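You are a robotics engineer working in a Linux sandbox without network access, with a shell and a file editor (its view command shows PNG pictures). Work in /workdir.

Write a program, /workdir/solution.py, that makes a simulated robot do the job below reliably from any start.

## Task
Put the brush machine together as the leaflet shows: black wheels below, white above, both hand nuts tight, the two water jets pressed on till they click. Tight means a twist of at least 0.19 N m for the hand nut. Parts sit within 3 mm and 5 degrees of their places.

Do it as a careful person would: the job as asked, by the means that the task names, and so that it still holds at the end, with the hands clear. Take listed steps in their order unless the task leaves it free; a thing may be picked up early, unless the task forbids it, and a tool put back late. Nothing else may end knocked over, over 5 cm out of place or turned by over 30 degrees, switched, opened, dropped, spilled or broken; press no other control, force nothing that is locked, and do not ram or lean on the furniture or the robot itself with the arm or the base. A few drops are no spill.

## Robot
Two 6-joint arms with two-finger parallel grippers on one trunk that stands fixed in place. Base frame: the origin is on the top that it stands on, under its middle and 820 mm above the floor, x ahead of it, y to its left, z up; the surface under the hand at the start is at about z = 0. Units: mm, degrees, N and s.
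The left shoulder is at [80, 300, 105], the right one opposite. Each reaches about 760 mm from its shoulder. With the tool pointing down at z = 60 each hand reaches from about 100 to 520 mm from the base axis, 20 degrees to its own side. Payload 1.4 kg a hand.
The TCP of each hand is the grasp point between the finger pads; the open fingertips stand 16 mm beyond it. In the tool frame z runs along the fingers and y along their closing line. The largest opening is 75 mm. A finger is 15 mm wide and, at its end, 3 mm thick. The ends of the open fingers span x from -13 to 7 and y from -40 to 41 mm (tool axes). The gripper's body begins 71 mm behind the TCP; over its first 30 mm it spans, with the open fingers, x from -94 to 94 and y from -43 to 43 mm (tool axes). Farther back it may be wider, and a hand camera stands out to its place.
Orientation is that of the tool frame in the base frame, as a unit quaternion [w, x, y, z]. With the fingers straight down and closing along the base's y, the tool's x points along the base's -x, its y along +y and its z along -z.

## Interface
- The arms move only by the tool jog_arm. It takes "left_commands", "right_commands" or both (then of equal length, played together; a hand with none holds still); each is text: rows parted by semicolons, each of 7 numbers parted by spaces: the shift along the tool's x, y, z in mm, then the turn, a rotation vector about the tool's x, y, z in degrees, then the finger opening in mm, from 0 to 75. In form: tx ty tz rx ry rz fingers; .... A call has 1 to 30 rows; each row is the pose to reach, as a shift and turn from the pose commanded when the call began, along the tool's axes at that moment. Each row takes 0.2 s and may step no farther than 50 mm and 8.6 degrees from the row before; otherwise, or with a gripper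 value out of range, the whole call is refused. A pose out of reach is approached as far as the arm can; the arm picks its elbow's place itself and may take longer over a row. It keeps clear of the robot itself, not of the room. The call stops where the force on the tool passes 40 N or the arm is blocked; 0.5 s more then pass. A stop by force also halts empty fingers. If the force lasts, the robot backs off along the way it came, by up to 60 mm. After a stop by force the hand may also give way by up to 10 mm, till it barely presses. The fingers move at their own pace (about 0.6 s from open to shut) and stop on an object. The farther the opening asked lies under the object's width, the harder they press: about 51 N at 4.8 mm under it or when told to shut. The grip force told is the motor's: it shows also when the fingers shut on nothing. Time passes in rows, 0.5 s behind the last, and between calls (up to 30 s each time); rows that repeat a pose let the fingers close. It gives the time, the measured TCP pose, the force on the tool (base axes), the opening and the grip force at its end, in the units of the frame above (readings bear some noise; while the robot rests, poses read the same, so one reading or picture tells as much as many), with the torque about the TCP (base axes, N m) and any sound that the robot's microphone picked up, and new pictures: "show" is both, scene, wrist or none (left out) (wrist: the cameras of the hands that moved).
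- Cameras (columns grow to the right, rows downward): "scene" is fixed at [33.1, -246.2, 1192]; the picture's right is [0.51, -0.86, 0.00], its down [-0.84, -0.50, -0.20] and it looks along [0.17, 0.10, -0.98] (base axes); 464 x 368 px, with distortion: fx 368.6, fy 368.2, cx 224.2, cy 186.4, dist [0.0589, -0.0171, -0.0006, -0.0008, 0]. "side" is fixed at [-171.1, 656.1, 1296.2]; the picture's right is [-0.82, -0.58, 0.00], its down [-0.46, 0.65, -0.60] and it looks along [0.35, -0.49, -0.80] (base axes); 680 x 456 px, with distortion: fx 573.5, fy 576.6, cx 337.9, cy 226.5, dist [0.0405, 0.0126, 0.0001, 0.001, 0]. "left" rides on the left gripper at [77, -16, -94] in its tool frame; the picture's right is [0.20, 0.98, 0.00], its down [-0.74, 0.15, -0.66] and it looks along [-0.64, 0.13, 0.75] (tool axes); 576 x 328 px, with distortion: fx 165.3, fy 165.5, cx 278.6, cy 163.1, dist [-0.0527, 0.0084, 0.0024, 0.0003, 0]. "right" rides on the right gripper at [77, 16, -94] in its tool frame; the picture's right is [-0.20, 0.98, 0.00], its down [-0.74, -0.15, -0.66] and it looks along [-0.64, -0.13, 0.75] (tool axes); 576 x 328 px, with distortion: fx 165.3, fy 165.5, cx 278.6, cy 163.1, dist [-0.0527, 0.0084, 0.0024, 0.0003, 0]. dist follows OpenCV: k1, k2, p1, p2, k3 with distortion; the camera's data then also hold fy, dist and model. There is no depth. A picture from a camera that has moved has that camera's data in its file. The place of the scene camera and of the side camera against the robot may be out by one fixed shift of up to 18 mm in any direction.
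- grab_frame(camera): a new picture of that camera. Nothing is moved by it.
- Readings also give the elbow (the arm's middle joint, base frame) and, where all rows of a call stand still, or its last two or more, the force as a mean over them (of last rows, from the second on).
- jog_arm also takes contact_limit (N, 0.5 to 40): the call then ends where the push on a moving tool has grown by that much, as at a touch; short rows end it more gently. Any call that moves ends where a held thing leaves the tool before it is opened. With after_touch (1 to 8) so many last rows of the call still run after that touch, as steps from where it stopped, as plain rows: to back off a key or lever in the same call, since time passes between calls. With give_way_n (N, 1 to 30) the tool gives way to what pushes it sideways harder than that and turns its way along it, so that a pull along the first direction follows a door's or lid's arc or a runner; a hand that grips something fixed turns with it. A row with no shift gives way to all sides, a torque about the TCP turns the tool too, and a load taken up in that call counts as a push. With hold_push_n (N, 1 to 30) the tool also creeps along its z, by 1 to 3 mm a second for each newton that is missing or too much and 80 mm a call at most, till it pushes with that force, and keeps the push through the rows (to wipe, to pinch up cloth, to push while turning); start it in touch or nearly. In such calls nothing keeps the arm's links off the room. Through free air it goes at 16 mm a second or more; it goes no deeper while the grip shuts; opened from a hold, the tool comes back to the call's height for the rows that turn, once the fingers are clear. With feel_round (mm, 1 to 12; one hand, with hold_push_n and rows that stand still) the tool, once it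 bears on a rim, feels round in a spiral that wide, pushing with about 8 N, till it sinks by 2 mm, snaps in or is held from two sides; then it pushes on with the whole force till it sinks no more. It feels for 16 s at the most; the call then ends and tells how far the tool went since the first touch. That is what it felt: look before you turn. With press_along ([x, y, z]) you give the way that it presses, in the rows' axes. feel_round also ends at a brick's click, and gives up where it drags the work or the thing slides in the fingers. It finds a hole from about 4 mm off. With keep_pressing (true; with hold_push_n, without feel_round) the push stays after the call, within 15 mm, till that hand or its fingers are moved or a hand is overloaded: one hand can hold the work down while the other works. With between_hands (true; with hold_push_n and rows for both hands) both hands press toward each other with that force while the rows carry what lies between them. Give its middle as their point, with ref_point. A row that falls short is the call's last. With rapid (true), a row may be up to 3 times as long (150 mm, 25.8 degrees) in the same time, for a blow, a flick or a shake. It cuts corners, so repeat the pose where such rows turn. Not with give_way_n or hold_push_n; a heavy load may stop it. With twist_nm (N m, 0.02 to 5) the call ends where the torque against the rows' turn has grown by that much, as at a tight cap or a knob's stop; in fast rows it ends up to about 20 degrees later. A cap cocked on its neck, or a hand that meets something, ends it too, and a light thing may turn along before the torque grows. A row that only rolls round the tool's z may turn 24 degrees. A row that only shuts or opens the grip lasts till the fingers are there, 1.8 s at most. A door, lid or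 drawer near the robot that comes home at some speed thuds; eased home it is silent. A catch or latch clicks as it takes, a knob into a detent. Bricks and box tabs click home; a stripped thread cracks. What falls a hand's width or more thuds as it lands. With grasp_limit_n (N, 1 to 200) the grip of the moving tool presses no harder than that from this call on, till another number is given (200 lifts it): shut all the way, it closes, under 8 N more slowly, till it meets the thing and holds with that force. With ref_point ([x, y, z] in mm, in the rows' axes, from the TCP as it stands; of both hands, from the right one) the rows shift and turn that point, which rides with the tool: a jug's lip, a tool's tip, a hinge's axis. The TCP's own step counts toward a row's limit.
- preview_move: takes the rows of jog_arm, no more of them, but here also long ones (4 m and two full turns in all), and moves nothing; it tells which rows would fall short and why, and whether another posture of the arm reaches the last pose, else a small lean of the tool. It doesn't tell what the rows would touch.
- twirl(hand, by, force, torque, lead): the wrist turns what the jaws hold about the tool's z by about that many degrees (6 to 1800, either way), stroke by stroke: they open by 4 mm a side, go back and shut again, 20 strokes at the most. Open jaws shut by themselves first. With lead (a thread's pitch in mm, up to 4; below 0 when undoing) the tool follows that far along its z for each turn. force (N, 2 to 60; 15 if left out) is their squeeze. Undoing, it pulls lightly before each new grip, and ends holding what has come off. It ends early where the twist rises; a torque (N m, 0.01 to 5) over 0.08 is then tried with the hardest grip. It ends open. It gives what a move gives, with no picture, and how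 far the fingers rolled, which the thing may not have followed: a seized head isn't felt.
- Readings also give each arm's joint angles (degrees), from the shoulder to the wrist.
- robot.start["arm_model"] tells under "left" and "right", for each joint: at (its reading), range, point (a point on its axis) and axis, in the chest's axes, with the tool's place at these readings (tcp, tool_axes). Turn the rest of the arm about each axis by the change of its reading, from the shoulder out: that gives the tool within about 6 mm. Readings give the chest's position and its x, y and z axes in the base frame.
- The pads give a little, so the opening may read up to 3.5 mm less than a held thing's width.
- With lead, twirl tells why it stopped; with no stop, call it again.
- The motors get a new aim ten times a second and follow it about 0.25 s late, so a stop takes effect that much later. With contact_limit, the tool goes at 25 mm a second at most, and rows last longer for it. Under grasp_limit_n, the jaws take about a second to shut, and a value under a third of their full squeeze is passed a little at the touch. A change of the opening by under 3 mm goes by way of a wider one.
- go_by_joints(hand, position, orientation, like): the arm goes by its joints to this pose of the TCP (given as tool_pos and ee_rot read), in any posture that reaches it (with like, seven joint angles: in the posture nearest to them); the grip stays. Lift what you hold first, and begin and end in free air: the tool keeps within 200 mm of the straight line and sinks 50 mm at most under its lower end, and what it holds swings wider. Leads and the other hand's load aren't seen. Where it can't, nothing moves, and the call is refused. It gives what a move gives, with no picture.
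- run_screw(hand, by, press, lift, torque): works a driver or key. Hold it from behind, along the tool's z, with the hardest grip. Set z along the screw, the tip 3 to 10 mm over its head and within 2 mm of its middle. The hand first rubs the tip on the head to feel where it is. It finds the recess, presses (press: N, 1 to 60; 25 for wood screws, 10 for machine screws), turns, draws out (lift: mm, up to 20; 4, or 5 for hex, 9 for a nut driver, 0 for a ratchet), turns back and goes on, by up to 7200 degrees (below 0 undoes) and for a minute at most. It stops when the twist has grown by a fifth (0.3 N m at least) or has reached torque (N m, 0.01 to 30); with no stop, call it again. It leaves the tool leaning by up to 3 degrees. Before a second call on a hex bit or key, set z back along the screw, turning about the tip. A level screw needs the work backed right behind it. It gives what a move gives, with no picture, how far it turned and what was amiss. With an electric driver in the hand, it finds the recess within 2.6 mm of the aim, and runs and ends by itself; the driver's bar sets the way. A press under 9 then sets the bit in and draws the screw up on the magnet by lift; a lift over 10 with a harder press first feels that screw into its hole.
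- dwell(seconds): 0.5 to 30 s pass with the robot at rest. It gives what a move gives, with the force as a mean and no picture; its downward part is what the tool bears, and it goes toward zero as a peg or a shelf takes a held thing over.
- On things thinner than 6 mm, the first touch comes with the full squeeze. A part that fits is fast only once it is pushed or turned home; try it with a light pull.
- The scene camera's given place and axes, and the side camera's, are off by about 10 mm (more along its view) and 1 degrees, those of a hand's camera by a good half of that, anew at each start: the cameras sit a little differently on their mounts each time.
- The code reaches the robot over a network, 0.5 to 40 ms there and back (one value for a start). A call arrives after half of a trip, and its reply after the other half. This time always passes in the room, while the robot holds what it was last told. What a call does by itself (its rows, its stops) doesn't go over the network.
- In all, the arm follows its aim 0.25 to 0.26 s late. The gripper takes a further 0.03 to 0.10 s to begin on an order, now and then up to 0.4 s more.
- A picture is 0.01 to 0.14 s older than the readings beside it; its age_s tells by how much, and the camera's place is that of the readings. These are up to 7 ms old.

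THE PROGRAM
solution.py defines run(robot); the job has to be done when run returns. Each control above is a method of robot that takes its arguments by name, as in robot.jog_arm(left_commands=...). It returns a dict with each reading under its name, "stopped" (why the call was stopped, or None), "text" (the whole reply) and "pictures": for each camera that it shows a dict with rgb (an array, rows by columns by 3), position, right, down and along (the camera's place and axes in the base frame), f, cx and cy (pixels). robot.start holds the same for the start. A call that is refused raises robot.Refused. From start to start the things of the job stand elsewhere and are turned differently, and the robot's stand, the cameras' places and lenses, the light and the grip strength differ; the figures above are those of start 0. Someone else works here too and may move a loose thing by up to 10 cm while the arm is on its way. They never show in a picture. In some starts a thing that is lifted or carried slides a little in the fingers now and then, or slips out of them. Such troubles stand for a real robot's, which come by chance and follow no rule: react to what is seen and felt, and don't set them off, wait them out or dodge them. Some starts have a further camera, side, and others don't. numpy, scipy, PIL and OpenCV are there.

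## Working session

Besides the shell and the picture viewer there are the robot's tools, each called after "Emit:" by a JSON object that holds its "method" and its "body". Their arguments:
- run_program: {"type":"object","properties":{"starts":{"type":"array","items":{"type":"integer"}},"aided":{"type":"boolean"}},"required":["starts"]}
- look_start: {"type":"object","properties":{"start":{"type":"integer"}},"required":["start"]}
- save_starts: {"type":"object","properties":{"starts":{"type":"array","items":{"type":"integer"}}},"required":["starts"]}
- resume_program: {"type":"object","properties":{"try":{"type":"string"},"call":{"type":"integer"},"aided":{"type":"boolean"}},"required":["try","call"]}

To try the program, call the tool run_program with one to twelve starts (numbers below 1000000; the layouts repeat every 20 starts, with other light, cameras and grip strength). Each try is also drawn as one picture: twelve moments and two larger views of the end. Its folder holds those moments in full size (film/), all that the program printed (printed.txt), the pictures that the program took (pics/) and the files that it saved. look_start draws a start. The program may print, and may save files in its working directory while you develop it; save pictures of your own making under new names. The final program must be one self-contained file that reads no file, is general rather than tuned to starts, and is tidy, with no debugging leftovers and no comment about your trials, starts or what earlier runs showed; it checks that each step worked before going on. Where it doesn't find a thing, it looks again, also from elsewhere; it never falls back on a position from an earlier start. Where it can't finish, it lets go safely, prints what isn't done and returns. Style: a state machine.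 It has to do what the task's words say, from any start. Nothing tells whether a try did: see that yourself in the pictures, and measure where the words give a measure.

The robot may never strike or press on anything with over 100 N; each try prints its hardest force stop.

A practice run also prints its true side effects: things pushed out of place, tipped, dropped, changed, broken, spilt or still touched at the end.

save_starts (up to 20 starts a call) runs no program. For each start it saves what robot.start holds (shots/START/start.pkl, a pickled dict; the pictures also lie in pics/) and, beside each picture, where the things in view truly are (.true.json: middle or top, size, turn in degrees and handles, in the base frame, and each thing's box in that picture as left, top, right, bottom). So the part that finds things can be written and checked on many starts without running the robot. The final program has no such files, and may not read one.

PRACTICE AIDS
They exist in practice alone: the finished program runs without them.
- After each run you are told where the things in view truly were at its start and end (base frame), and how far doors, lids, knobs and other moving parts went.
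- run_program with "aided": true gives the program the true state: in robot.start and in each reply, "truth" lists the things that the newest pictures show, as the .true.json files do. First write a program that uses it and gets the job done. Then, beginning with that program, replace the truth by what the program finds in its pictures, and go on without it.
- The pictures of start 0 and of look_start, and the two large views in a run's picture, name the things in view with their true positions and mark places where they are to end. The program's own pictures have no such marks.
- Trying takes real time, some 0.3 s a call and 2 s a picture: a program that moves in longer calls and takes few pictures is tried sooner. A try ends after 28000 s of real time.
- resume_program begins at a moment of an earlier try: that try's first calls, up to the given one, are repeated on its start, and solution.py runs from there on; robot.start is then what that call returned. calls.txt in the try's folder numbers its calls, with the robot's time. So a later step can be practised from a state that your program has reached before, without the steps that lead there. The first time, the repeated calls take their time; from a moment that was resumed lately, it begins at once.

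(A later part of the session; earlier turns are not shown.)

```bash
cd /workdir; cat src/a_head.py src/b_vision.py
```

```text
"""Puts the brush machine together in the order of its leaflet.

The hand cameras find the machine and its parts by fitting their outlines, and the same pictures teach
a filter where the soft arms truly are. A state machine (Job) takes each part, lines it up, lowers,
presses or screws it home, looks whether it sits, and goes round again after a trouble.
"""
import contextlib
import itertools
from collections import namedtuple
from enum import Enum, auto
from functools import cached_property, lru_cache

import cv2
import numpy as np
from scipy.linalg import block_diag
from scipy.spatial import ConvexHull
from scipy.spatial.transform import Rotation

# ---------------------------------------------------------------------------
# Poses (4 x 4 matrices; mm and degrees)
# ---------------------------------------------------------------------------


def pose(shift=(0, 0, 0), turn=(0, 0, 0)):
    """The pose with this origin, turned by this rotation vector."""
    matrix = np.eye(4)
    matrix[:3, :3] = cv2.Rodrigues(np.radians(np.array(turn, float)))[0]
    matrix[:3, 3] = shift
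    return matrix


def inverse(matrix):
    result = np.eye(4)
    result[:3, :3] = matrix[:3, :3].T
    result[:3, 3] = -matrix[:3, :3].T @ matrix[:3, 3]
    return result


def apply(matrix, points):
    return np.asarray(points, float) @ matrix[:3, :3].T + matrix[:3, 3]


def from_axes(origin, axes):
    matrix = pose(origin)
    matrix[:3, :3] = Rotation.from_matrix(np.array(axes, float).T).as_matrix()
    return matrix


def turn_of(matrix):
    return np.degrees(cv2.Rodrigues(np.ascontiguousarray(matrix[:3, :3]))[0][:, 0])


def yaw_of(matrix):
    return np.degrees(np.arctan2(matrix[1, 0] - matrix[0, 1], matrix[0, 0] + matrix[1, 1]))


def tilt_of(matrix):
    return np.degrees(np.arccos(np.clip(matrix[2, 2], -1, 1)))


def upright(position=(0, 0, 0), yaw=0.0):
    return pose(position, (0, 0, yaw))


def leaning(position, yaw, pitch):
    """A tool pose that closes level, its fingers swung from straight down toward the yaw by the pitch."""
    return upright(position, yaw) @ pose(turn=(0, 180 - pitch, 0))


def heading(tool):
    """The yaw of a tool pose, as leaning counts it."""
    return yaw_of(tool @ pose(turn=(0, 180, 0)))


def nudged(matrix, step):
    """The pose shifted by step[:3] and turned about its origin by step[3:], in the outer axes."""
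    result = pose(turn=step[3:6]) @ matrix
    result[:3, 3] = matrix[:3, 3] + step[:3]
    return result


def shifted(matrix, x=0.0, y=0.0, z=0.0):
    return pose((x, y, z)) @ matrix


def gap(target, source):
    """The step that nudges source onto target."""
    return np.concatenate([target[:3, 3] - source[:3, 3], turn_of(target @ inverse(source))])


def lever(offset):
    """Turns a small step about one point into the same step about a point at this offset from it."""
    x, y, z = np.radians(offset)
    matrix = np.eye(6)
    matrix[:3, 3:] = ((0, z, -y), (-z, 0, x), (y, -x, 0))
    return matrix


def step_axes(matrix):
    """Turns a step given in the pose's own axes into the outer axes."""
    return np.kron(np.eye(2), matrix[:3, :3])


def norm(vector):
    return float(np.linalg.norm(vector))


def wrap(angle, period=360.0):
    return (angle + period / 2) % period - period / 2


def spread(*sigmas):
    return np.diag(np.square(np.array(sigmas, float)))


def grid(*axes):
    return np.stack(np.meshgrid(*axes, indexing="ij"), -1).reshape(-1, len(axes)).astype(float)


def span(half, step):
    return np.arange(-int(half / step), int(half / step) + 1) * float(step)


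# ---------------------------------------------------------------------------
# Seeing: shapes made of convex bodies, fitted to the edges in a picture
# ---------------------------------------------------------------------------

# What falls off across a body's outline, as weights on red, green and blue.
CONTRAST = {
    "teal": (-1.0, 0.5, 0.5),
    "red": (0.9, -0.9, 0.0),
    "yellow": (0.5, 0.3, -0.8),
    "orange": (0.5, -0.25, -0.75),
    "brass": (0.7, 0.0, -0.7),
    "blue": (-0.8, 0.0, 0.8),
    "dark": (-0.33, -0.34, -0.33),
    "light": (0.33, 0.34, 0.33),
    "any": (0.0, 0.0, 0.0),
}


class Body:
    """The hull of some points, grown by a rounding radius. With no contrast it shows no outline."""

    def __init__(self, points, contrast=None, weight=1.0, rounding=0.0, solid=True):
        self.points = np.array(points, float)
        self.contrast, self.weight, self.rounding, self.solid = contrast, weight, rounding, solid
        self.centre = self.points.mean(0)
        self.radius = np.linalg.norm(self.points - self.centre, axis=1).max() + rounding

    @cached_property
    def planes(self):
        return np.unique(ConvexHull(self.points).equations.round(5), axis=0)

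    def distance(self, points):
        """How far each point lies outside the body, at the least."""
        return (points @ self.planes[:, :3].T + self.planes[:, 3]).max(1) - self.rounding

    def filling(self, spacing):
        """The body's corners and a lattice of points inside it."""
        bounds = zip(self.points.min(0) - self.rounding, self.points.max(0) + self.rounding)
        lattice = grid(*(np.linspace(low, high, int((high - low) / spacing) + 2) for low, high in bounds))
        return np.vstack([self.points, lattice[self.distance(lattice) < 0.5]])

    def hides(self, eye, points, margin):
        """Which points lie behind the body, or within the margin of its shadow."""
        hidden = np.zeros(len(points), bool)
        if not self.solid:
            return hidden
        rays, offset = points - eye, self.centre - eye
        along = np.clip(rays @ offset / (rays ** 2).sum(1), 0, 1)
        near = np.linalg.norm(rays * along[:, None] - offset, axis=1) < self.radius + margin
        if not near.any():
            return hidden
        rate = rays[near] @ self.planes[:, :3].T + 1e-9
        depth = self.planes[:, :3] @ eye + self.planes[:, 3] - self.rounding
        for grow in (-0.4 - self.rounding / 2, margin):
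            cross = (grow - depth) / rate
            enter = np.where(rate < 0, cross, 0).max(1)
            leave = np.where(rate > 0, cross, np.inf).min(1)
            hidden[near] |= (enter < leave) & ((enter if grow < 0 else leave) < 1)
        return hidden


class View:
    """A picture and its lens. Points are given in the camera's own axes."""

    def __init__(self, picture):
        self.rgb = np.asarray(picture["rgb"], np.float32)
        self.size = np.array(self.rgb.shape[1::-1])
        self.focal = np.array([picture["f"], picture.get("fy", picture["f"])], float)
        self.centre = np.array([picture["cx"], picture["cy"]], float)
        self.dist = np.array(picture.get("dist", np.zeros(5)), float)
        self.widest = 2 * ((self.size / 2 / self.focal) ** 2).sum()
        self.stated = from_axes(picture["position"], [picture[axis] for axis in ("right", "down", "along")])
        self.slopes = {}

    def pixels(self, points):
        flat = np.clip(points[..., :2] / np.maximum(points[..., 2:], 1e-3), -4, 4)
        x, y = flat[..., 0], flat[..., 1]
        k1, k2, p1, p2, k3 = self.dist
        square = x * x + y * y
        capped = np.minimum(square, self.widest)
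        scale = 1 + capped * (k1 + capped * (k2 + capped * k3))
        bent = np.stack([x * scale + 2 * p1 * x * y + p2 * (square + 2 * x * x),
                         y * scale + 2 * p2 * x * y + p1 * (square + 2 * y * y)], -1)
        return bent * self.focal + self.centre

    def holds(self, pixels, border=3):
        return ((pixels >= border) & (pixels <= self.size - 1 - border)).all(-1)

    @staticmethod
    def read(image, pixels, how=cv2.INTER_LINEAR):
        where = pixels.astype(np.float32)
        return cv2.remap(image, where[..., 0], where[..., 1], how, borderMode=cv2.BORDER_REPLICATE)

    @cached_property
    def hues(self):
        """Each pixel's red over green, green over blue, and brightness, against the picture's white."""
        smooth = cv2.GaussianBlur(self.rgb, (0, 0), 1)
        grey = smooth.mean(2)
        colour = (smooth + 1) / smooth[grey >= np.percentile(grey, 88)].mean(0)
        return np.dstack([-np.diff(colour, axis=2) / colour.sum(2, keepdims=True), colour.mean(2)])

    def tint(self, colour):
        """How like the colour (its hues and their tolerances) each pixel is, from 0 to 1."""
        hues, tolerances = colour
        return np.exp(-0.5 * (((self.hues - hues) / tolerances) ** 4).sum(2)).astype(np.float32)

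    def uncovered(self, scene):
        """A mask of the pixels that none of the scene's (shape, pose) pairs covers."""
        mask = np.ones(self.rgb.shape[:2], np.uint8)
        for shape, placed in scene:
            for body in shape:
                corners = self.pixels(apply(placed, body.points)).astype(np.int32)
                cv2.fillConvexPoly(mask, cv2.convexHull(corners), 0)
        return cv2.erode(mask, np.ones((5, 5), np.uint8))

    def edge_strength(self, pixels, normals, contrast, blur):
        """How sharply the given contrast falls off along the normals, against the local brightness."""
        if blur not in self.slopes:
            smooth = cv2.GaussianBlur(self.rgb, (0, 0), blur)
            light = cv2.GaussianBlur(self.rgb.mean(2), (0, 0), 6)[..., None] + 50
            gain = np.float32(np.hypot(blur, 1.0) * 2.5 / 8) / light
            self.slopes[blur] = [cv2.Sobel(smooth, -1, *axis) * gain for axis in ((1, 0), (0, 1))]
        how = cv2.INTER_CUBIC if blur <= 1 else cv2.INTER_LINEAR
        right, down = (self.read(slope, pixels, how) for slope in self.slopes[blur])
        across = right * normals[..., :1] + down * normals[..., 1:]
        along = down * normals[..., :1] - right * normals[..., 1:]
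        signed = -(across * contrast).sum(-1) - 0.5 * np.abs((along * contrast).sum(-1))
        unsigned = (np.linalg.norm(across, axis=-1) - 0.5 * np.linalg.norm(along, axis=-1)) / 2
        return np.maximum(np.where(contrast.any(-1), signed, unsigned), 0)


Outline = namedtuple("Outline", "points outward contrast weight body")


def joined(outlines):
    return Outline(*(np.concatenate(column) for column in zip(*outlines)))


def body_outline(view, body, placed, spacing):
    """Evenly spaced points on the body's silhouette, and the way out from each, in its own axes."""
    seen = apply(placed, body.points)
    front = np.flatnonzero(seen[:, 2] > 15)
    if len(front) < 3:
        return np.zeros((0, 3)), np.zeros((0, 3))
    flat = seen[front, :2] / seen[front, 2:]
    rim = cv2.convexHull(flat.astype(np.float32), returnPoints=False)[:, 0]
    start, end = front[rim], front[np.roll(rim, -1)]
    lengths = np.linalg.norm(view.pixels(seen[end]) - view.pixels(seen[start]), axis=1) + 1e-6
    count = max(int(lengths.sum() / spacing), 10)
    place = np.interp((np.arange(count) + 0.5) * lengths.sum() / count,
                      np.r_[0, np.cumsum(lengths)], np.arange(len(rim) + 1))
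    start, end, part = start[place.astype(int)], end[place.astype(int)], place % 1
    part = part * seen[start, 2] / (part * seen[start, 2] + (1 - part) * seen[end, 2])
    side = body.points[end] - body.points[start]
    points = body.points[start] + part[:, None] * side
    outward = np.cross(side, points - inverse(placed)[:3, 3])
    outward /= np.linalg.norm(outward, axis=1, keepdims=True) + 1e-9
    outward *= np.sign(((points - body.centre) * outward).sum(1, keepdims=True))
    return points + body.rounding * outward, outward


def hidden_by(scene, points, margin=1.5):
    """Which points (camera axes) are hidden by any of the scene's (shape, pose) pairs."""
    hidden = np.zeros(len(points), bool)
    for shape, placed in scene:
        back = inverse(placed)
        local = apply(back, points)
        for body in shape:
            hidden |= body.hides(back[:3, 3], local, margin)
    return hidden


def outline(view, shape, placed, scene=(), spacing=3.0, whole=False):
    """The visible edges of a shape; with whole, also those that fall outside the picture."""
    eye, found = inverse(placed)[:3, 3], []
    for number, body in enumerate(shape):
        if body.contrast:
            points, outward = body_outline(view, body, placed, spacing)
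            free = np.ones(len(points), bool)
            for other in shape:
                if other is not body and other.contrast == body.contrast != "any" and body.solid:
                    free &= ~other.hides(eye, eye + 3 * (points + outward - eye), 0)
            ones = np.ones(free.sum())
            found.append((points[free], outward[free], np.outer(ones, CONTRAST[body.contrast]),
                          ones * body.weight, np.full(len(ones), number)))
    edges = joined(found)
    seen = apply(placed, edges.points)
    keep = (seen[:, 2] > 15) & (whole | view.holds(view.pixels(seen)))
    if keep.any():
        keep[keep] = ~hidden_by([(shape, placed), *scene], seen[keep])
    return Outline(*(column[keep] for column in edges))


def outlines(view, pairs, scene, spacing=3.0):
    """The outline of each (shape, pose) pair, as far as the others and the scene leave it in sight."""
    return [outline(view, *pair, [*pairs[:n], *pairs[n + 1:], *scene], spacing) for n, pair in enumerate(pairs)]


def edge_pixels(view, edges, placed):
    """Pixels and outward normals of the edges, for one pose or a stack of poses."""
    axes, origin = np.swapaxes(placed[..., :3, :3], -1, -2), placed[..., None, :3, 3]
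    seen = edges.points @ axes + origin
    pixels = view.pixels(seen)
    along = view.pixels(seen + 0.1 * np.cross(edges.outward @ axes, seen / np.maximum(seen[..., 2:], 1))) - pixels
    normals = np.stack([-along[..., 1], along[..., 0]], -1)
    return pixels, normals / (np.linalg.norm(normals, axis=-1, keepdims=True) + 1e-9)


def edge_slopes(view, edges, placed, normals):
    """How many pixels each edge point moves along its normal for a small step of its shape."""
    seen = apply(placed, edges.points)
    moved = view.pixels(seen + 0.01 * np.eye(3)[:, None]) - view.pixels(seen)
    slope = (moved * normals).sum(-1).T / 0.01
    return np.hstack([slope, np.radians(np.cross(seen - placed[:3, 3], slope))])


def likeness(strength):
    return strength / (strength + 0.08)


def agreement(edges, weight, hits):
    """The share of hits among the edges that fix the shape along its x, or along its y, whichever is less."""
    overall = ((hits * weight).sum(-1) / (weight.sum(-1) + 1e-9))[..., None]
    facing = edges.outward[:, :2] ** 2
    return (((hits * weight) @ facing + 2 * overall) / (weight @ facing + 2)).min(-1)


def score_poses(view, edges, poses, blur, mask=None):
    """For each pose, how well the edges lie on the picture's own, from 0 to 1."""
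    scores = []
    for chunk in np.array_split(poses, 1 + len(poses) // 200):
        pixels, normals = edge_pixels(view, edges, chunk)
        weight = edges.weight * view.holds(pixels)
        if mask is not None:
            weight = weight * view.read(mask, pixels, cv2.INTER_NEAREST)
        match = likeness(view.edge_strength(pixels, normals, edges.contrast, blur))
        total = agreement(edges, weight, match) * weight.sum(1) + (match * weight).sum(1)
        scores.append(total / (2 * weight.sum(1) + 0.3 * edges.weight.sum()))
    return np.concatenate(scores)


def best_step(view, edges, placed, covariance):
    """The step within the covariance that lays the edges best, searched along the ways that show most."""
    slopes = edge_slopes(view, edges, placed, edge_pixels(view, edges, placed)[1])
    root = np.linalg.cholesky(covariance)
    _, shows, ways = np.linalg.svd(slopes @ root / np.sqrt(len(slopes)), full_matrices=False)
    pitch = max(1.5, np.prod(np.maximum(6 * shows[:3], 1.5)) ** (1 / 3) / 17)
    amounts = grid(*(span(3 * pixels, pitch) / pixels for pixels in shows[:3]))
    steps = amounts @ ways[:3] @ root.T
    scores = score_poses(view, edges, np.array([nudged(placed, step) for step in steps]), 2.5 if pitch > 2 else 1.5)
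    return steps[(scores * (1 - 0.02 * (amounts ** 2).sum(1))).argmax()]


def match_edges(view, edges, placed, reach):
    """For each edge point: its normal, the way to the best edge near it, and that edge's likeness."""
    pixels, normals = edge_pixels(view, edges, placed)
    steps = np.arange(-np.ceil(4 * reach) - 2, np.ceil(4 * reach) + 3) / 2
    strength = view.edge_strength(pixels[:, None] + steps[:, None] * normals[:, None], normals[:, None],
                                  edges.contrast[:, None], 0.6 if reach < 2.5 else 1.0)
    before, middle, after = strength[:, :-2], strength[:, 1:-1], strength[:, 2:]
    peaks = likeness(middle) * ((middle >= before) & (middle > after))
    best = np.arange(len(pixels)), (peaks * np.exp(-0.5 * (steps[1:-1] / reach) ** 2)).argmax(1)
    bend = np.minimum(before[best] - 2 * middle[best] + after[best], -1e-9)
    way = steps[1:-1][best[1]] + 0.25 * np.clip((before[best] - after[best]) / bend, -1, 1)
    return normals, way, peaks[best]


Fit = namedtuple("Fit", "steps covariance support counts")


def fit(view, pairs, covariance, scene=(), reaches=(4, 3, 2, 1.5, 1, 1)):
    """Find a step for each (shape, pose) pair, within their joint covariance, that suits the picture.

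    Each outline may also seem a fraction of a pixel too fat or thin. Its support tells which share
    of it has an edge under it in the end, its count how much of it is in sight.
    """
    number, size = len(pairs), len(covariance)
    prior = block_diag(np.linalg.inv(covariance), np.eye(number) / 0.3 ** 2)
    values, information = np.zeros(size + number), prior
    support, counts = np.zeros(number), np.zeros(number)
    for turn, reach in enumerate(reaches):
        moved = [(shape, nudged(placed, values[6 * n:6 * n + 6])) for n, (shape, placed) in enumerate(pairs)]
        if turn % 2 == 0:
            in_sight = outlines(view, moved, scene)
        rows = []
        for n, edges in enumerate(in_sight):
            counts[n] = edges.weight.sum()
            if counts[n]:
                normals, way, match = match_edges(view, edges, moved[n][1], reach)
                slope = np.zeros((len(way), len(values)))
                slope[:, 6 * n:6 * n + 6] = edge_slopes(view, edges, moved[n][1], normals)
                slope[:, size + n] = 1
                miss = way - values[size + n]
                support[n] = agreement(edges, edges.weight, np.minimum(match / 0.4, 1) * (np.abs(miss) < 1.2))
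                rows.append((slope, miss, edges.weight * match))
        if not rows:
            break
        slope, miss, weight = (np.concatenate(column) for column in zip(*rows))
        step = np.zeros(len(values))
        for _ in range(5):
            trust = weight / (1 + ((miss - slope @ step) / (0.7 * reach)) ** 2) ** 2 / (1.5 * reach)
            information = prior + slope.T @ (slope * trust[:, None])
            step = np.linalg.solve(information, slope.T @ (trust * miss) - prior @ values)
        values = values + step
    return Fit(values[:size], np.linalg.inv(information)[:size, :size], support, counts)


def refit(view, shape, placed, covariance, scene):
    """Search for one shape within the whole covariance, then fit it. Gives the sum of both steps, and the fit."""
    edges = outline(view, shape, placed, scene, 4)
    step = best_step(view, edges, placed, covariance) if len(edges.points) >= 10 else np.zeros(6)
    result = fit(view, [(shape, nudged(placed, step))], covariance, scene)
    return step + result.steps, result


def candidates(view, camera, kind, spots, mask):
    """Upright poses on the given spots at which the picture shows the kind's colour and outline, best first."""
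    back, tint = inverse(camera), view.tint(kind.colour)
    yaw_step = np.clip(600 / kind.reach, 4, 20)
    yaws = span(kind.symmetry / 2, yaw_step) if kind.symmetry else [0]
    tinted = []
    for yaw in yaws:
        probes = apply(upright(yaw=yaw), np.vstack([kind.probes, kind.surroundings]))
        pixels = view.pixels(apply(back, spots[:, None] + probes))
        shown = view.holds(pixels) * view.read(mask, pixels, cv2.INTER_NEAREST)
        inside, outside = np.split(view.read(tint, pixels) * shown, [len(kind.probes)], 1)
        inside = inside.sum(1) / np.maximum(shown[:, :len(kind.probes)].sum(1), 0.7 * len(kind.probes))
        tinted.append(np.c_[spots, np.full(len(spots), yaw), inside, inside - 0.5 * outside.mean(1)][inside > 0.4])
    tinted = np.vstack(tinted)
    tinted = tinted[np.argsort(-tinted[:, 5])[:8000]]
    tiles, tile_of = np.unique(np.c_[tinted[:, :2] // 70, tinted[:, 3] // 25], axis=0, return_inverse=True)
    scores = np.zeros(len(tinted))
    for tile in range(len(tiles)):
        members = np.flatnonzero(tile_of.ravel() == tile)
        poses = np.array([back @ upright(row[:3], row[3]) for row in tinted[members]])
        edges = outline(view, kind.shape, poses[0], spacing=2 + kind.reach / 25, whole=True)
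        if len(edges.points):
            scores[members] = score_poses(view, edges, poses, 1.5, mask) * np.sqrt(tinted[members, 4])
    while len(scores) and scores.max() > 0.12:
        best = tinted[scores.argmax()]
        yield upright(best[:3], best[3])
        scores[np.linalg.norm(tinted[:, :2] - best[:2], axis=1) < 15] = 0
```

```bash
cd /workdir; cat src/c_shapes.py src/d_belief.py src/g_plan.py
```

```text
# ---------------------------------------------------------------------------
# The machine, its parts and the hand. A part's origin is the middle of its underside, the
# machine's the middle of its deck; the machine's x points from its front to its back.
# ---------------------------------------------------------------------------

TABLE, BOARD = 0.0, 12.0
DECK_HEIGHT = 70.0
SHAFT_Y, COLLAR_TOP, THREAD_FOOT, SHAFT_TOP = 75.0, 20.0, 106.0, 131.0
THREAD_PITCH = 1.5
NIPPLE_X, NIPPLE_Y, NIPPLE_FOOT, NIPPLE_TOP = -76.0, 32.0, 8.0, 20.5
POST_X, POST_TOP = 74.0, 50.0
PAN_FLOOR, FENCE_TOP = 2.5, 12.5


def ring(radius, z, x=0.0, y=0.0, sides=32):
    angles = np.arange(sides) * 2 * np.pi / sides
    return np.c_[x + radius * np.cos(angles), y + radius * np.sin(angles), np.full(sides, float(z))]


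def lathe(*profile, **where):
    """Points of a body of revolution through the (radius, z) pairs."""
    return np.vstack([ring(radius, z, **where) for radius, z in profile])


def both(size, points=2):
    return np.linspace(-size, size, points)


def line(points, contrast, weight=1.0):
    """An outline that hides nothing."""
    return Body(points, contrast, weight, solid=False)


def machine_shape():
    bodies = [Body(grid(both(79.8, 8), both(132.7, 12), (-60.2, -7)), "teal", rounding=7)]
    for side in (1, -1):
        shaft, nipple = {"y": side * SHAFT_Y}, {"x": NIPPLE_X, "y": side * NIPPLE_Y}
        bodies += [
            Body(lathe((11.9, 0), (11.9, COLLAR_TOP - 1), (10.9, COLLAR_TOP), **shaft), "any", 0.5),
            Body(lathe((5.8, COLLAR_TOP), (5.8, THREAD_FOOT), **shaft), "any", 0.5),
            Body(lathe((4.4, THREAD_FOOT), (4.4, SHAFT_TOP - 1), (3.4, SHAFT_TOP), **shaft), "any"),
            Body(lathe((8.5, 0), (8.5, NIPPLE_FOOT), sides=6, **nipple), "brass", 1.5),
            Body(lathe((3.6, NIPPLE_FOOT), (3.6, NIPPLE_TOP - 0.8), (2.8, NIPPLE_TOP), **nipple), "brass", 1.5),
            Body(grid(POST_X + both(7.7), (side * 107.3, side * 124.5), (0, POST_TOP)), "any"),
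        ]
    return bodies


def pan_shape():
    bodies = [line(grid(both(54.7), both(121.4, 13), (0, 17)), "any"),
              line(grid(both(52.3), both(119, 13), (17,)), "dark", 0.7),
              line(grid(both(43.3), both(25), (FENCE_TOP,)), "light", 0.7),
              Body(grid(both(54), both(121), (0, PAN_FLOOR - 0.5)))]
    for side in (1, -1):
        bodies += [line(ring(11.5, PAN_FLOOR, y=side * SHAFT_Y), "any", 1.5),
                   Body(grid((side * 41, side * 42.8), both(24.5), (0, FENCE_TOP - 0.5))),
                   Body(grid(both(42.8), (side * 23, side * 24.5), (0, FENCE_TOP - 0.5))),
                   Body(grid((side * 52.7, side * 54.7), both(121.4), (0, 17))),
                   Body(grid(both(54.7), (side * 119.4, side * 121.4), (0, 17)))]
    return bodies


def wheel_shape(brush, hub):
    return [Body(lathe((37.9, 1.7), (37.9, 22.8)), brush, 0.7), Body(lathe((18, 22.8), (18, 33.9))),
            line(ring(18, 34), hub), line(ring(6.3, 34), "dark", 2)]


def nut_shape():
    bodies = [Body(lathe((17, 8.6), (17, 22.4), sides=12), "blue", 1.5)]
    for x, y, _ in ring(1, 0, sides=6):
        lobe = lathe((6.5, 8.6), (6.5, 22.4), x=13 * x, y=13 * y, sides=16)
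        root = lathe((10, 8.6), (10, 22.4), x=4 * x, y=4 * y, sides=16)
        bodies.append(Body(np.vstack([lobe, root]), "blue", 1.5))
    return bodies + [Body(lathe((9, 0), (9, 8.6), sides=12))]


def finger_shape(side):
    """A finger in tool axes, with its pad in the plane y = 0."""
    tip = [(3.6, 0, 15.2), (3.6, 2.3, 15.2), (1.1, 0, 16), (1.1, 1.8, 16), (-8.6, 0, 15.8), (-8.6, 1.8, 15.8)]
    kink = [(3.6, 0.9, -10.4), (3.6, 6.6, -10.4), (-29.3, 0, -10.4), (-19.6, 4, -10.4)]
    root = [(3.6, 4.5, -50), (3.6, 23.1, -50), (-60, 0, -49.2), (-60, 8, -49.2)]
    carriage = [(4, 4, -72), (4, 24, -72), (-80, 0, -72), (-80, 24, -72)]
    pieces = (tip + kink, "dark", 2), (kink + root, "dark", 1), (root + carriage, None, 1)
    return [Body(np.multiply(points, (1, side, 1)), contrast, weight) for points, contrast, weight in pieces]


FINGERS = {side: finger_shape(side) for side in (1, -1)}
FULL_OPENING = 75.0
PALM = [Body(grid((-90, 5), both(45), (-100, -65))), Body(lathe((35, -100), (35, -200), x=-44, sides=12))]
HEEL, TOE = np.array([6.0, 0, 16]), np.array([-11.0, 0, 16])     # fingertip corners, the heel on the camera's side


class Kind:
    """What a sort of thing looks like, and how it is held.

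    colour: hues and tolerances as in View.tint, to be found at the probes.
    symmetry: the turn after which it looks the same, 0 if it is round.
    width, grip_level, pitches: the fingers close across its y, their tips this far above its underside.
    """

    def __init__(self, name, shape, colour, probes, symmetry=0, count=2, width=0, grip_level=0,
                 pitches=(32, 38, 44), weight=0.4):
        self.name, self.shape, self.colour, self.probes = name, shape, colour, probes
        self.symmetry, self.count = symmetry, count
        self.width, self.grip_level, self.pitches, self.weight = width, grip_level, pitches, weight
        self.opening = np.clip(width + 16, 34, FULL_OPENING)
        self.solids = [body for body in shape if body.solid]
        self.points = np.vstack([body.filling(14) for body in self.solids])
        self.height = self.points[:, 2].max()
        self.reach = np.linalg.norm(self.points[:, :2], axis=1).max()
        self.surroundings = ring(1, self.points[:, 2].min(), sides=8) * np.r_[1.5 * self.points[:, :2].max(0) + 10, 1]

    def aside(self, step):
        """How far sideways a small step takes it, at its ends if it is oblong."""
        return norm(step[:2]) + (self.symmetry == 180) * self.reach * np.radians(abs(wrap(step[5], 180)))


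WHEEL_PROBES = np.vstack([ring(13, 34, sides=5), ring(29, 23, sides=8)])
MACHINE = Kind("machine base", machine_shape(), ((-0.17, 0.01, 0.45), (0.1, 0.07, 0.3)),
               grid(both(65, 3), both(120, 4), (0,)), symmetry=180, count=1)
PAN = Kind("splash pan", pan_shape(), ((0.005, 0.028, 0.5), (0.045, 0.04, 0.27)),
           grid(both(38, 3), (-105, -45, 45, 105), (2,)), symmetry=180, count=1, width=51, grip_level=3, weight=3)
SOLE = Kind("sole brush", [Body(grid(both(37.5), both(20.3), (1.5, 18.5)), "yellow", rounding=1.5),
                           Body(grid(both(36.7), both(18.7), (10, 36)), "red", 0.5)],
            ((0.37, 0.05, 0.36), (0.16, 0.07, 0.22)), grid(both(28, 4), both(11), (36,)),
            symmetry=180, count=1, width=44, grip_level=9, pitches=(25, 32, 38))
JET = Kind("water jet", [Body(lathe((8.3, 0), (8.7, 18.7)), "orange", 1.5),
                         Body(lathe((8.7, 18.7), (3.9, 30)), "orange")],
           ((0.28, 0.22, 0.52), (0.12, 0.1, 0.28)), grid((0,), (0,), (6, 11, 16, 21)),
           width=18, grip_level=6.5, pitches=(22, 28, 34))
BLACK_WHEEL = Kind("black wheel", wheel_shape("dark", "any"), ((0, 0.01, 0.22), (0.06, 0.06, 0.14)),
                   WHEEL_PROBES, width=36, grip_level=24, weight=0.6)
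WHITE_WHEEL = Kind("white wheel", wheel_shape("any", "light"), ((0.01, 0.02, 0.86), (0.035, 0.035, 0.28)),
                   WHEEL_PROBES, width=36, grip_level=24, weight=0.6)
SPACER = Kind("spacer ring", [Body(lathe((12.9, 0.7), (12.9, 13.3)), "red", 1.5, 0.7),
                              line(ring(7.8, 14), "dark", 0.5)],
              ((0.39, 0.06, 0.52), (0.17, 0.07, 0.28)), ring(11, 14, sides=8), width=28, grip_level=2)
DISC = Kind("clamp disc", [Body(lathe((23, 0), (23, 9))), line(ring(23, 9), "any"), line(ring(7.4, 9), "any", 0.5)],
            ((0.005, 0.01, 0.68), (0.025, 0.025, 0.28)), ring(15, 9, sides=8), width=46, grip_level=1)
NUT = Kind("hand nut", nut_shape(), ((-0.15, -0.21, 0.53), (0.09, 0.1, 0.28)), ring(11, 22, sides=8),
           symmetry=60, width=35, grip_level=4, pitches=(40, 36, 44))
GUARD = Kind("splash guard", [Body(grid(both(1.5), both(120, 13), (103.4, 115)), "dark"),
                              Body(grid(both(1.5), both(120, 13), (0, 103.4)), "any")],
             ((-0.07, -0.02, 0.6), (0.055, 0.05, 0.25)), grid((0,), both(100, 6), (45, 85)),
             symmetry=180, count=1, width=6, grip_level=105, pitches=(-36,), weight=1)
PARTS = (PAN, SOLE, JET, BLACK_WHEEL, SPACER, WHITE_WHEEL, DISC, NUT, GUARD)


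# ---------------------------------------------------------------------------
# Belief: one Kalman filter over the arms' errors and the places of cameras and things
# ---------------------------------------------------------------------------


class Belief:
    def __init__(self):
        self.covariance = np.zeros((0, 0))
        self.members = []

    def enrol(self, member, covariance):
        self.members.append(member)
        self.covariance = block_diag(self.covariance, covariance)
        return slice(len(self.covariance) - len(covariance), len(self.covariance))

    def blank(self):
        return np.zeros((6, len(self.covariance)))

    def carry(self, slot, rows, noise):
        """The slot's errors become these sums of the present errors, plus noise of this covariance."""
        change = np.eye(len(self.covariance))
        change[slot] = rows
        self.covariance = change @ self.covariance @ change.T
        self.covariance[slot, slot] += noise

    def expected(self, rows, noise):
        return rows @ self.covariance @ rows.T + noise

    def learn(self, rows, expected, found, left=None):
        """Take in that rows @ errors, expected within one covariance, was found with the other one left."""
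        gain = np.linalg.solve(expected, rows @ self.covariance).T
        step = gain @ found
        for member in self.members:
            member.correct(step[member.slot])
        if left is not None:
            self.covariance -= gain @ (expected - left) @ gain.T
            self.covariance = (self.covariance + self.covariance.T) / 2


class Thing:
    """Something with a pose in its parent's axes: those of an arm's tool, the machine or, with none, the room."""

    def __init__(self, belief, kind, pose, sigmas, parent=None):
        self.belief, self.kind, self.pose, self.parent = belief, kind, pose, parent
        self.slot = belief.enrol(self, spread(*sigmas))

    def correct(self, step):
        self.pose = nudged(self.pose, step)

    def place(self):
        return self.parent.place() @ self.pose if self.parent else self.pose

    def rows(self):
        """How the errors of the belief step this thing, in the room's axes."""
        rows = self.belief.blank()
        rows[:, self.slot] = np.eye(6)
        if self.parent:
            frame = self.parent.place()
            rows = step_axes(frame) @ rows + lever(frame[:3, :3] @ self.pose[:3, 3]) @ self.parent.rows()
        return rows

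    def seen_from(self, other):
        """Its pose and rows in the other's axes."""
        mine, frame = self.place(), other.place()
        rows = self.rows() - lever(mine[:3, 3] - frame[:3, 3]) @ other.rows()
        return inverse(frame) @ mine, step_axes(frame).T @ rows

    def hand_to(self, parent):
        self.pose, rows = self.seen_from(parent) if parent else (self.place(), self.rows())
        self.parent = parent
        self.belief.carry(self.slot, rows, 0)

    def play(self, sigmas, axes=None):
        """The covariance of a move by about so much along and about its own axes, or others given in the parent's."""
        axes = self.pose if axes is None else axes
        steps = lever(self.pose[:3, 3] - axes[:3, 3]) @ step_axes(axes)
        return steps @ spread(*sigmas) @ steps.T

    def loosen(self, sigmas, axes=None):
        self.belief.covariance[self.slot, self.slot] += self.play(sigmas, axes)

    def restart(self, pose, sigmas, parent=None):
        self.pose, self.parent = pose, parent
        self.belief.carry(self.slot, 0, spread(*sigmas))


# ---------------------------------------------------------------------------
# The leaflet, and the choice of arm and grasp for each of its steps
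# ---------------------------------------------------------------------------

# A step: the part's seat on the machine and, counted up from there, the height at which the part
# meets what guides it and the height down to which it goes without force.
Step = namedtuple("Step", "kind seat mouth end")
Plan = namedtuple("Plan", "part arm grasp direct")
RELAY_COST = 25
STOPOVERS = [(x, 222) for x in (-130, -90, -50, 10, 70)]     # in the machine's axes


def leaflet():
    steps = [Step(PAN, (0, 0, 0), SHAFT_TOP, 0), Step(SOLE, (0, 0, PAN_FLOOR), FENCE_TOP - PAN_FLOOR, 1.5)]
    steps += [Step(JET, (NIPPLE_X, side * NIPPLE_Y, NIPPLE_FOOT), NIPPLE_TOP - NIPPLE_FOOT, 4) for side in (1, -1)]
    level = COLLAR_TOP
    for kind, height in ((BLACK_WHEEL, 34), (SPACER, 14), (WHITE_WHEEL, 34), (DISC, 9), (NUT, 22)):
        steps += [Step(kind, (0, side * SHAFT_Y, level), SHAFT_TOP - level, 10 * (kind is NUT)) for side in (1, -1)]
        level += height
    return steps + [Step(GUARD, (POST_X, 0, 0), POST_TOP, 0)]


def lifting(kind, height, share=1.0):
    """The step that lifts a part. The guard may also lean toward the robot as it rises, for the wrist to follow."""
    return np.array([0, 0, height, 0, -share * np.clip(5 + height / 7, 0, 13) * (kind is GUARD), 0])


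def hover_height(kind):
    """How far over their grasp the fingertips clear the part."""
    return kind.height - kind.grip_level + 16


class Planner:
    def __init__(self, bench):
        self.bench = bench
        self.failed = []        # tool poses at which a grasp came to nothing

    def best_of(self, arm, tools, bulk, lifts, ignored=()):
        """The cost and the best of the tool poses that is clear of things, and in reach after each of the lifts."""
        options = [(abs(wrap(heading(tool) - arm.bearing(tool[:3, 3]))) / 15, tool) for tool in tools]
        best = np.inf, None
        for cost, tool in sorted(options, key=lambda option: option[0]):
            if cost >= min(best[0], 8.5):
                break
            postures = [arm.angles_for(nudged(tool, lift)) for lift in lifts]
            leeway = min(map(arm.chain.leeway, postures))
            if leeway > 2:
                room = self.bench.hand_clearance(bulk, tool, ignored)
                stretch = max(abs(angles[2] - 100) - 45 for angles in postures)
                cost += max(12 - room, 0) + 20 * max(2 - room, 0) + 0.5 * max(12 - leeway, 0) + 0.6 * max(stretch, 0)
                cost += 15 * sum(norm(gap(tool, other)) < 12 for other in self.failed)
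                if room > -3 and cost < best[0]:
                    best = cost, tool
        return best

    def grasp_for(self, arm, part, pitch, along=0.0, roll=0.0, placed=None):
        """The cost and the tool's pose in the part's axes of the best way to take it, where it is or at that pose."""
        kind, placed = part.kind, part.place() if placed is None else placed
        if kind is GUARD:
            grasps = [upright(yaw=yaw) @ leaning((-85, 0, kind.grip_level), 0, pitch) @ pose(-TOE) for yaw in (90, -90)]
        else:
            tips = pose(turn=(roll, 0, 0)) @ leaning((along - 3.5, 0, kind.grip_level + abs(roll) / 5), 0, pitch)
            grasps = [upright(yaw=yaw) @ tips @ pose(-HEEL) for yaw in np.arange(0, 360, kind.symmetry or 15)]
        hand = self.bench.bulk(arm, kind.opening)
        bulk, lifts = hand[hand[:, 2] < -20] if part.parent else hand, [lifting(kind, height) for height in (0, 45)]
        cost, tool = self.best_of(arm, [placed @ grasp for grasp in grasps], bulk, lifts, [part])
        return cost, None if tool is None else inverse(placed) @ tool

    def landing_for(self, arm, kind, grasp, placed, rise):
        """The cost and the part's pose of the best way to put it, so grasped, in this place."""
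        tools = [placed @ upright(yaw=yaw) @ grasp for yaw in np.arange(0, 360, kind.symmetry or 10)]
        hand = self.bench.bulk(arm, kind.opening, laden=False)
        cost, tool = self.best_of(arm, tools, hand[hand[:, 2] < -20], [lifting(kind, height) for height in (0, rise)])
        return cost, None if tool is None else tool @ inverse(grasp)

    def seat_for(self, arm, step, grasp):
        return self.landing_for(arm, step.kind, grasp, self.bench.machine.place() @ pose(step.seat), step.mouth + 15)

    def stopover_for(self, arm, part, grasp):
        """The best free place on the bare table for the part, so grasped, to wait for the right arm; or None."""
        bench, kind = self.bench, part.kind
        best = np.inf, None
        for x, y in STOPOVERS:
            spot = upright((*apply(bench.machine.place(), (x, y, 0))[:2], TABLE), 90)
            if bench.clearance(apply(spot, kind.points), [part]) > 15:
                cost, placed = self.landing_for(arm, kind, grasp, spot, 40)
                if cost < best[0]:
                    cost += 2 * self.grasp_for(bench.right, part, kind.pitches[0], placed=placed)[0]
                    cost += (30 - bench.clearance(apply(spot, 1.5 * kind.points), [part])) / 10
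                    best = min(best, (cost, placed), key=lambda option: option[0])
        return best[1]

    def stroke_for(self, arm, step, grasp):
        """The first and the last yaw on the machine of the longest clockwise stroke with a nut so grasped."""
        bench, runs = self.bench, [[]]
        hand = bench.bulk(arm, NUT.width + 20, laden=False)
        for yaw in np.arange(130, -131, -5) - heading(grasp):
            tool = bench.machine.place() @ upright(step.seat, yaw) @ grasp
            if (min(arm.chain.leeway(arm.angles_for(shifted(tool, z=rise))) for rise in (0, step.end + 2)) > 3
                    and bench.clearance(apply(tool, hand[hand[:, 2] < -20])) > 6):
                runs[-1].append(yaw)
            else:
                runs.append([])
        run = max(runs, key=len)
        if len(run) < 16:
            raise Trouble("there is no room to turn the hand nut")
        spare = max(len(run) - 25, 0) // 2
        return run[spare], run[-1 - spare]

    def direct_plans(self, step, parts):
        """Costs and plans in which one arm takes a part and mounts it."""
        left, right = self.bench.left, self.bench.right
        arms = [right] if step.kind in (NUT, GUARD) else [right, left]
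        for part, arm, (rank, pitch) in itertools.product(parts, arms, enumerate(step.kind.pitches)):
            cost, grasp = self.grasp_for(arm, part, pitch)
            if grasp is not None:
                cost += rank + 5 * (arm is left) + (0 if part.parent else self.seat_for(arm, step, grasp)[0])
                yield cost, Plan(part, arm, grasp, True)

    def relay_plan(self, parts):
        """The cost and the best plan in which an arm takes a part, in any way, and stands it at a stopover."""
        options, kind, arms = [], parts[0].kind, (self.bench.left, self.bench.right)
        ways = grid(range(2, 47, 4), span(16 * (kind.symmetry == 180), 16), span(16 * (kind is SOLE), 8))
        for part, arm, (pitch, along, roll) in itertools.product(parts, arms, ways):
            cost, grasp = self.grasp_for(arm, part, pitch, along, roll)
            if grasp is not None and not part.parent:
                cost += abs(pitch - 15) / 6 + abs(along) / 4 + abs(roll) / 3
                options.append((cost, Plan(part, arm, grasp, False)))
        return next(((cost, plan) for cost, plan in sorted(options, key=lambda option: option[0])
                     if self.stopover_for(plan.arm, plan.part, plan.grasp) is not None), (np.inf, None))

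    def plan(self, step, parts, relays):
        """Which part to take for the step, and how. A stopover is made less readily the more there have been."""
        cost, plan = min(self.direct_plans(step, parts), key=lambda option: option[0], default=(np.inf, None))
        extra = RELAY_COST * (1 + 2 * relays)
        if cost > extra and step.kind is not GUARD:
            relay_cost, relay = self.relay_plan(parts)
            if relay_cost + extra < cost:
                return relay
        if cost == np.inf:
            raise Lost(parts[0], "cannot be taken from where it seems to be")
        return plan
```

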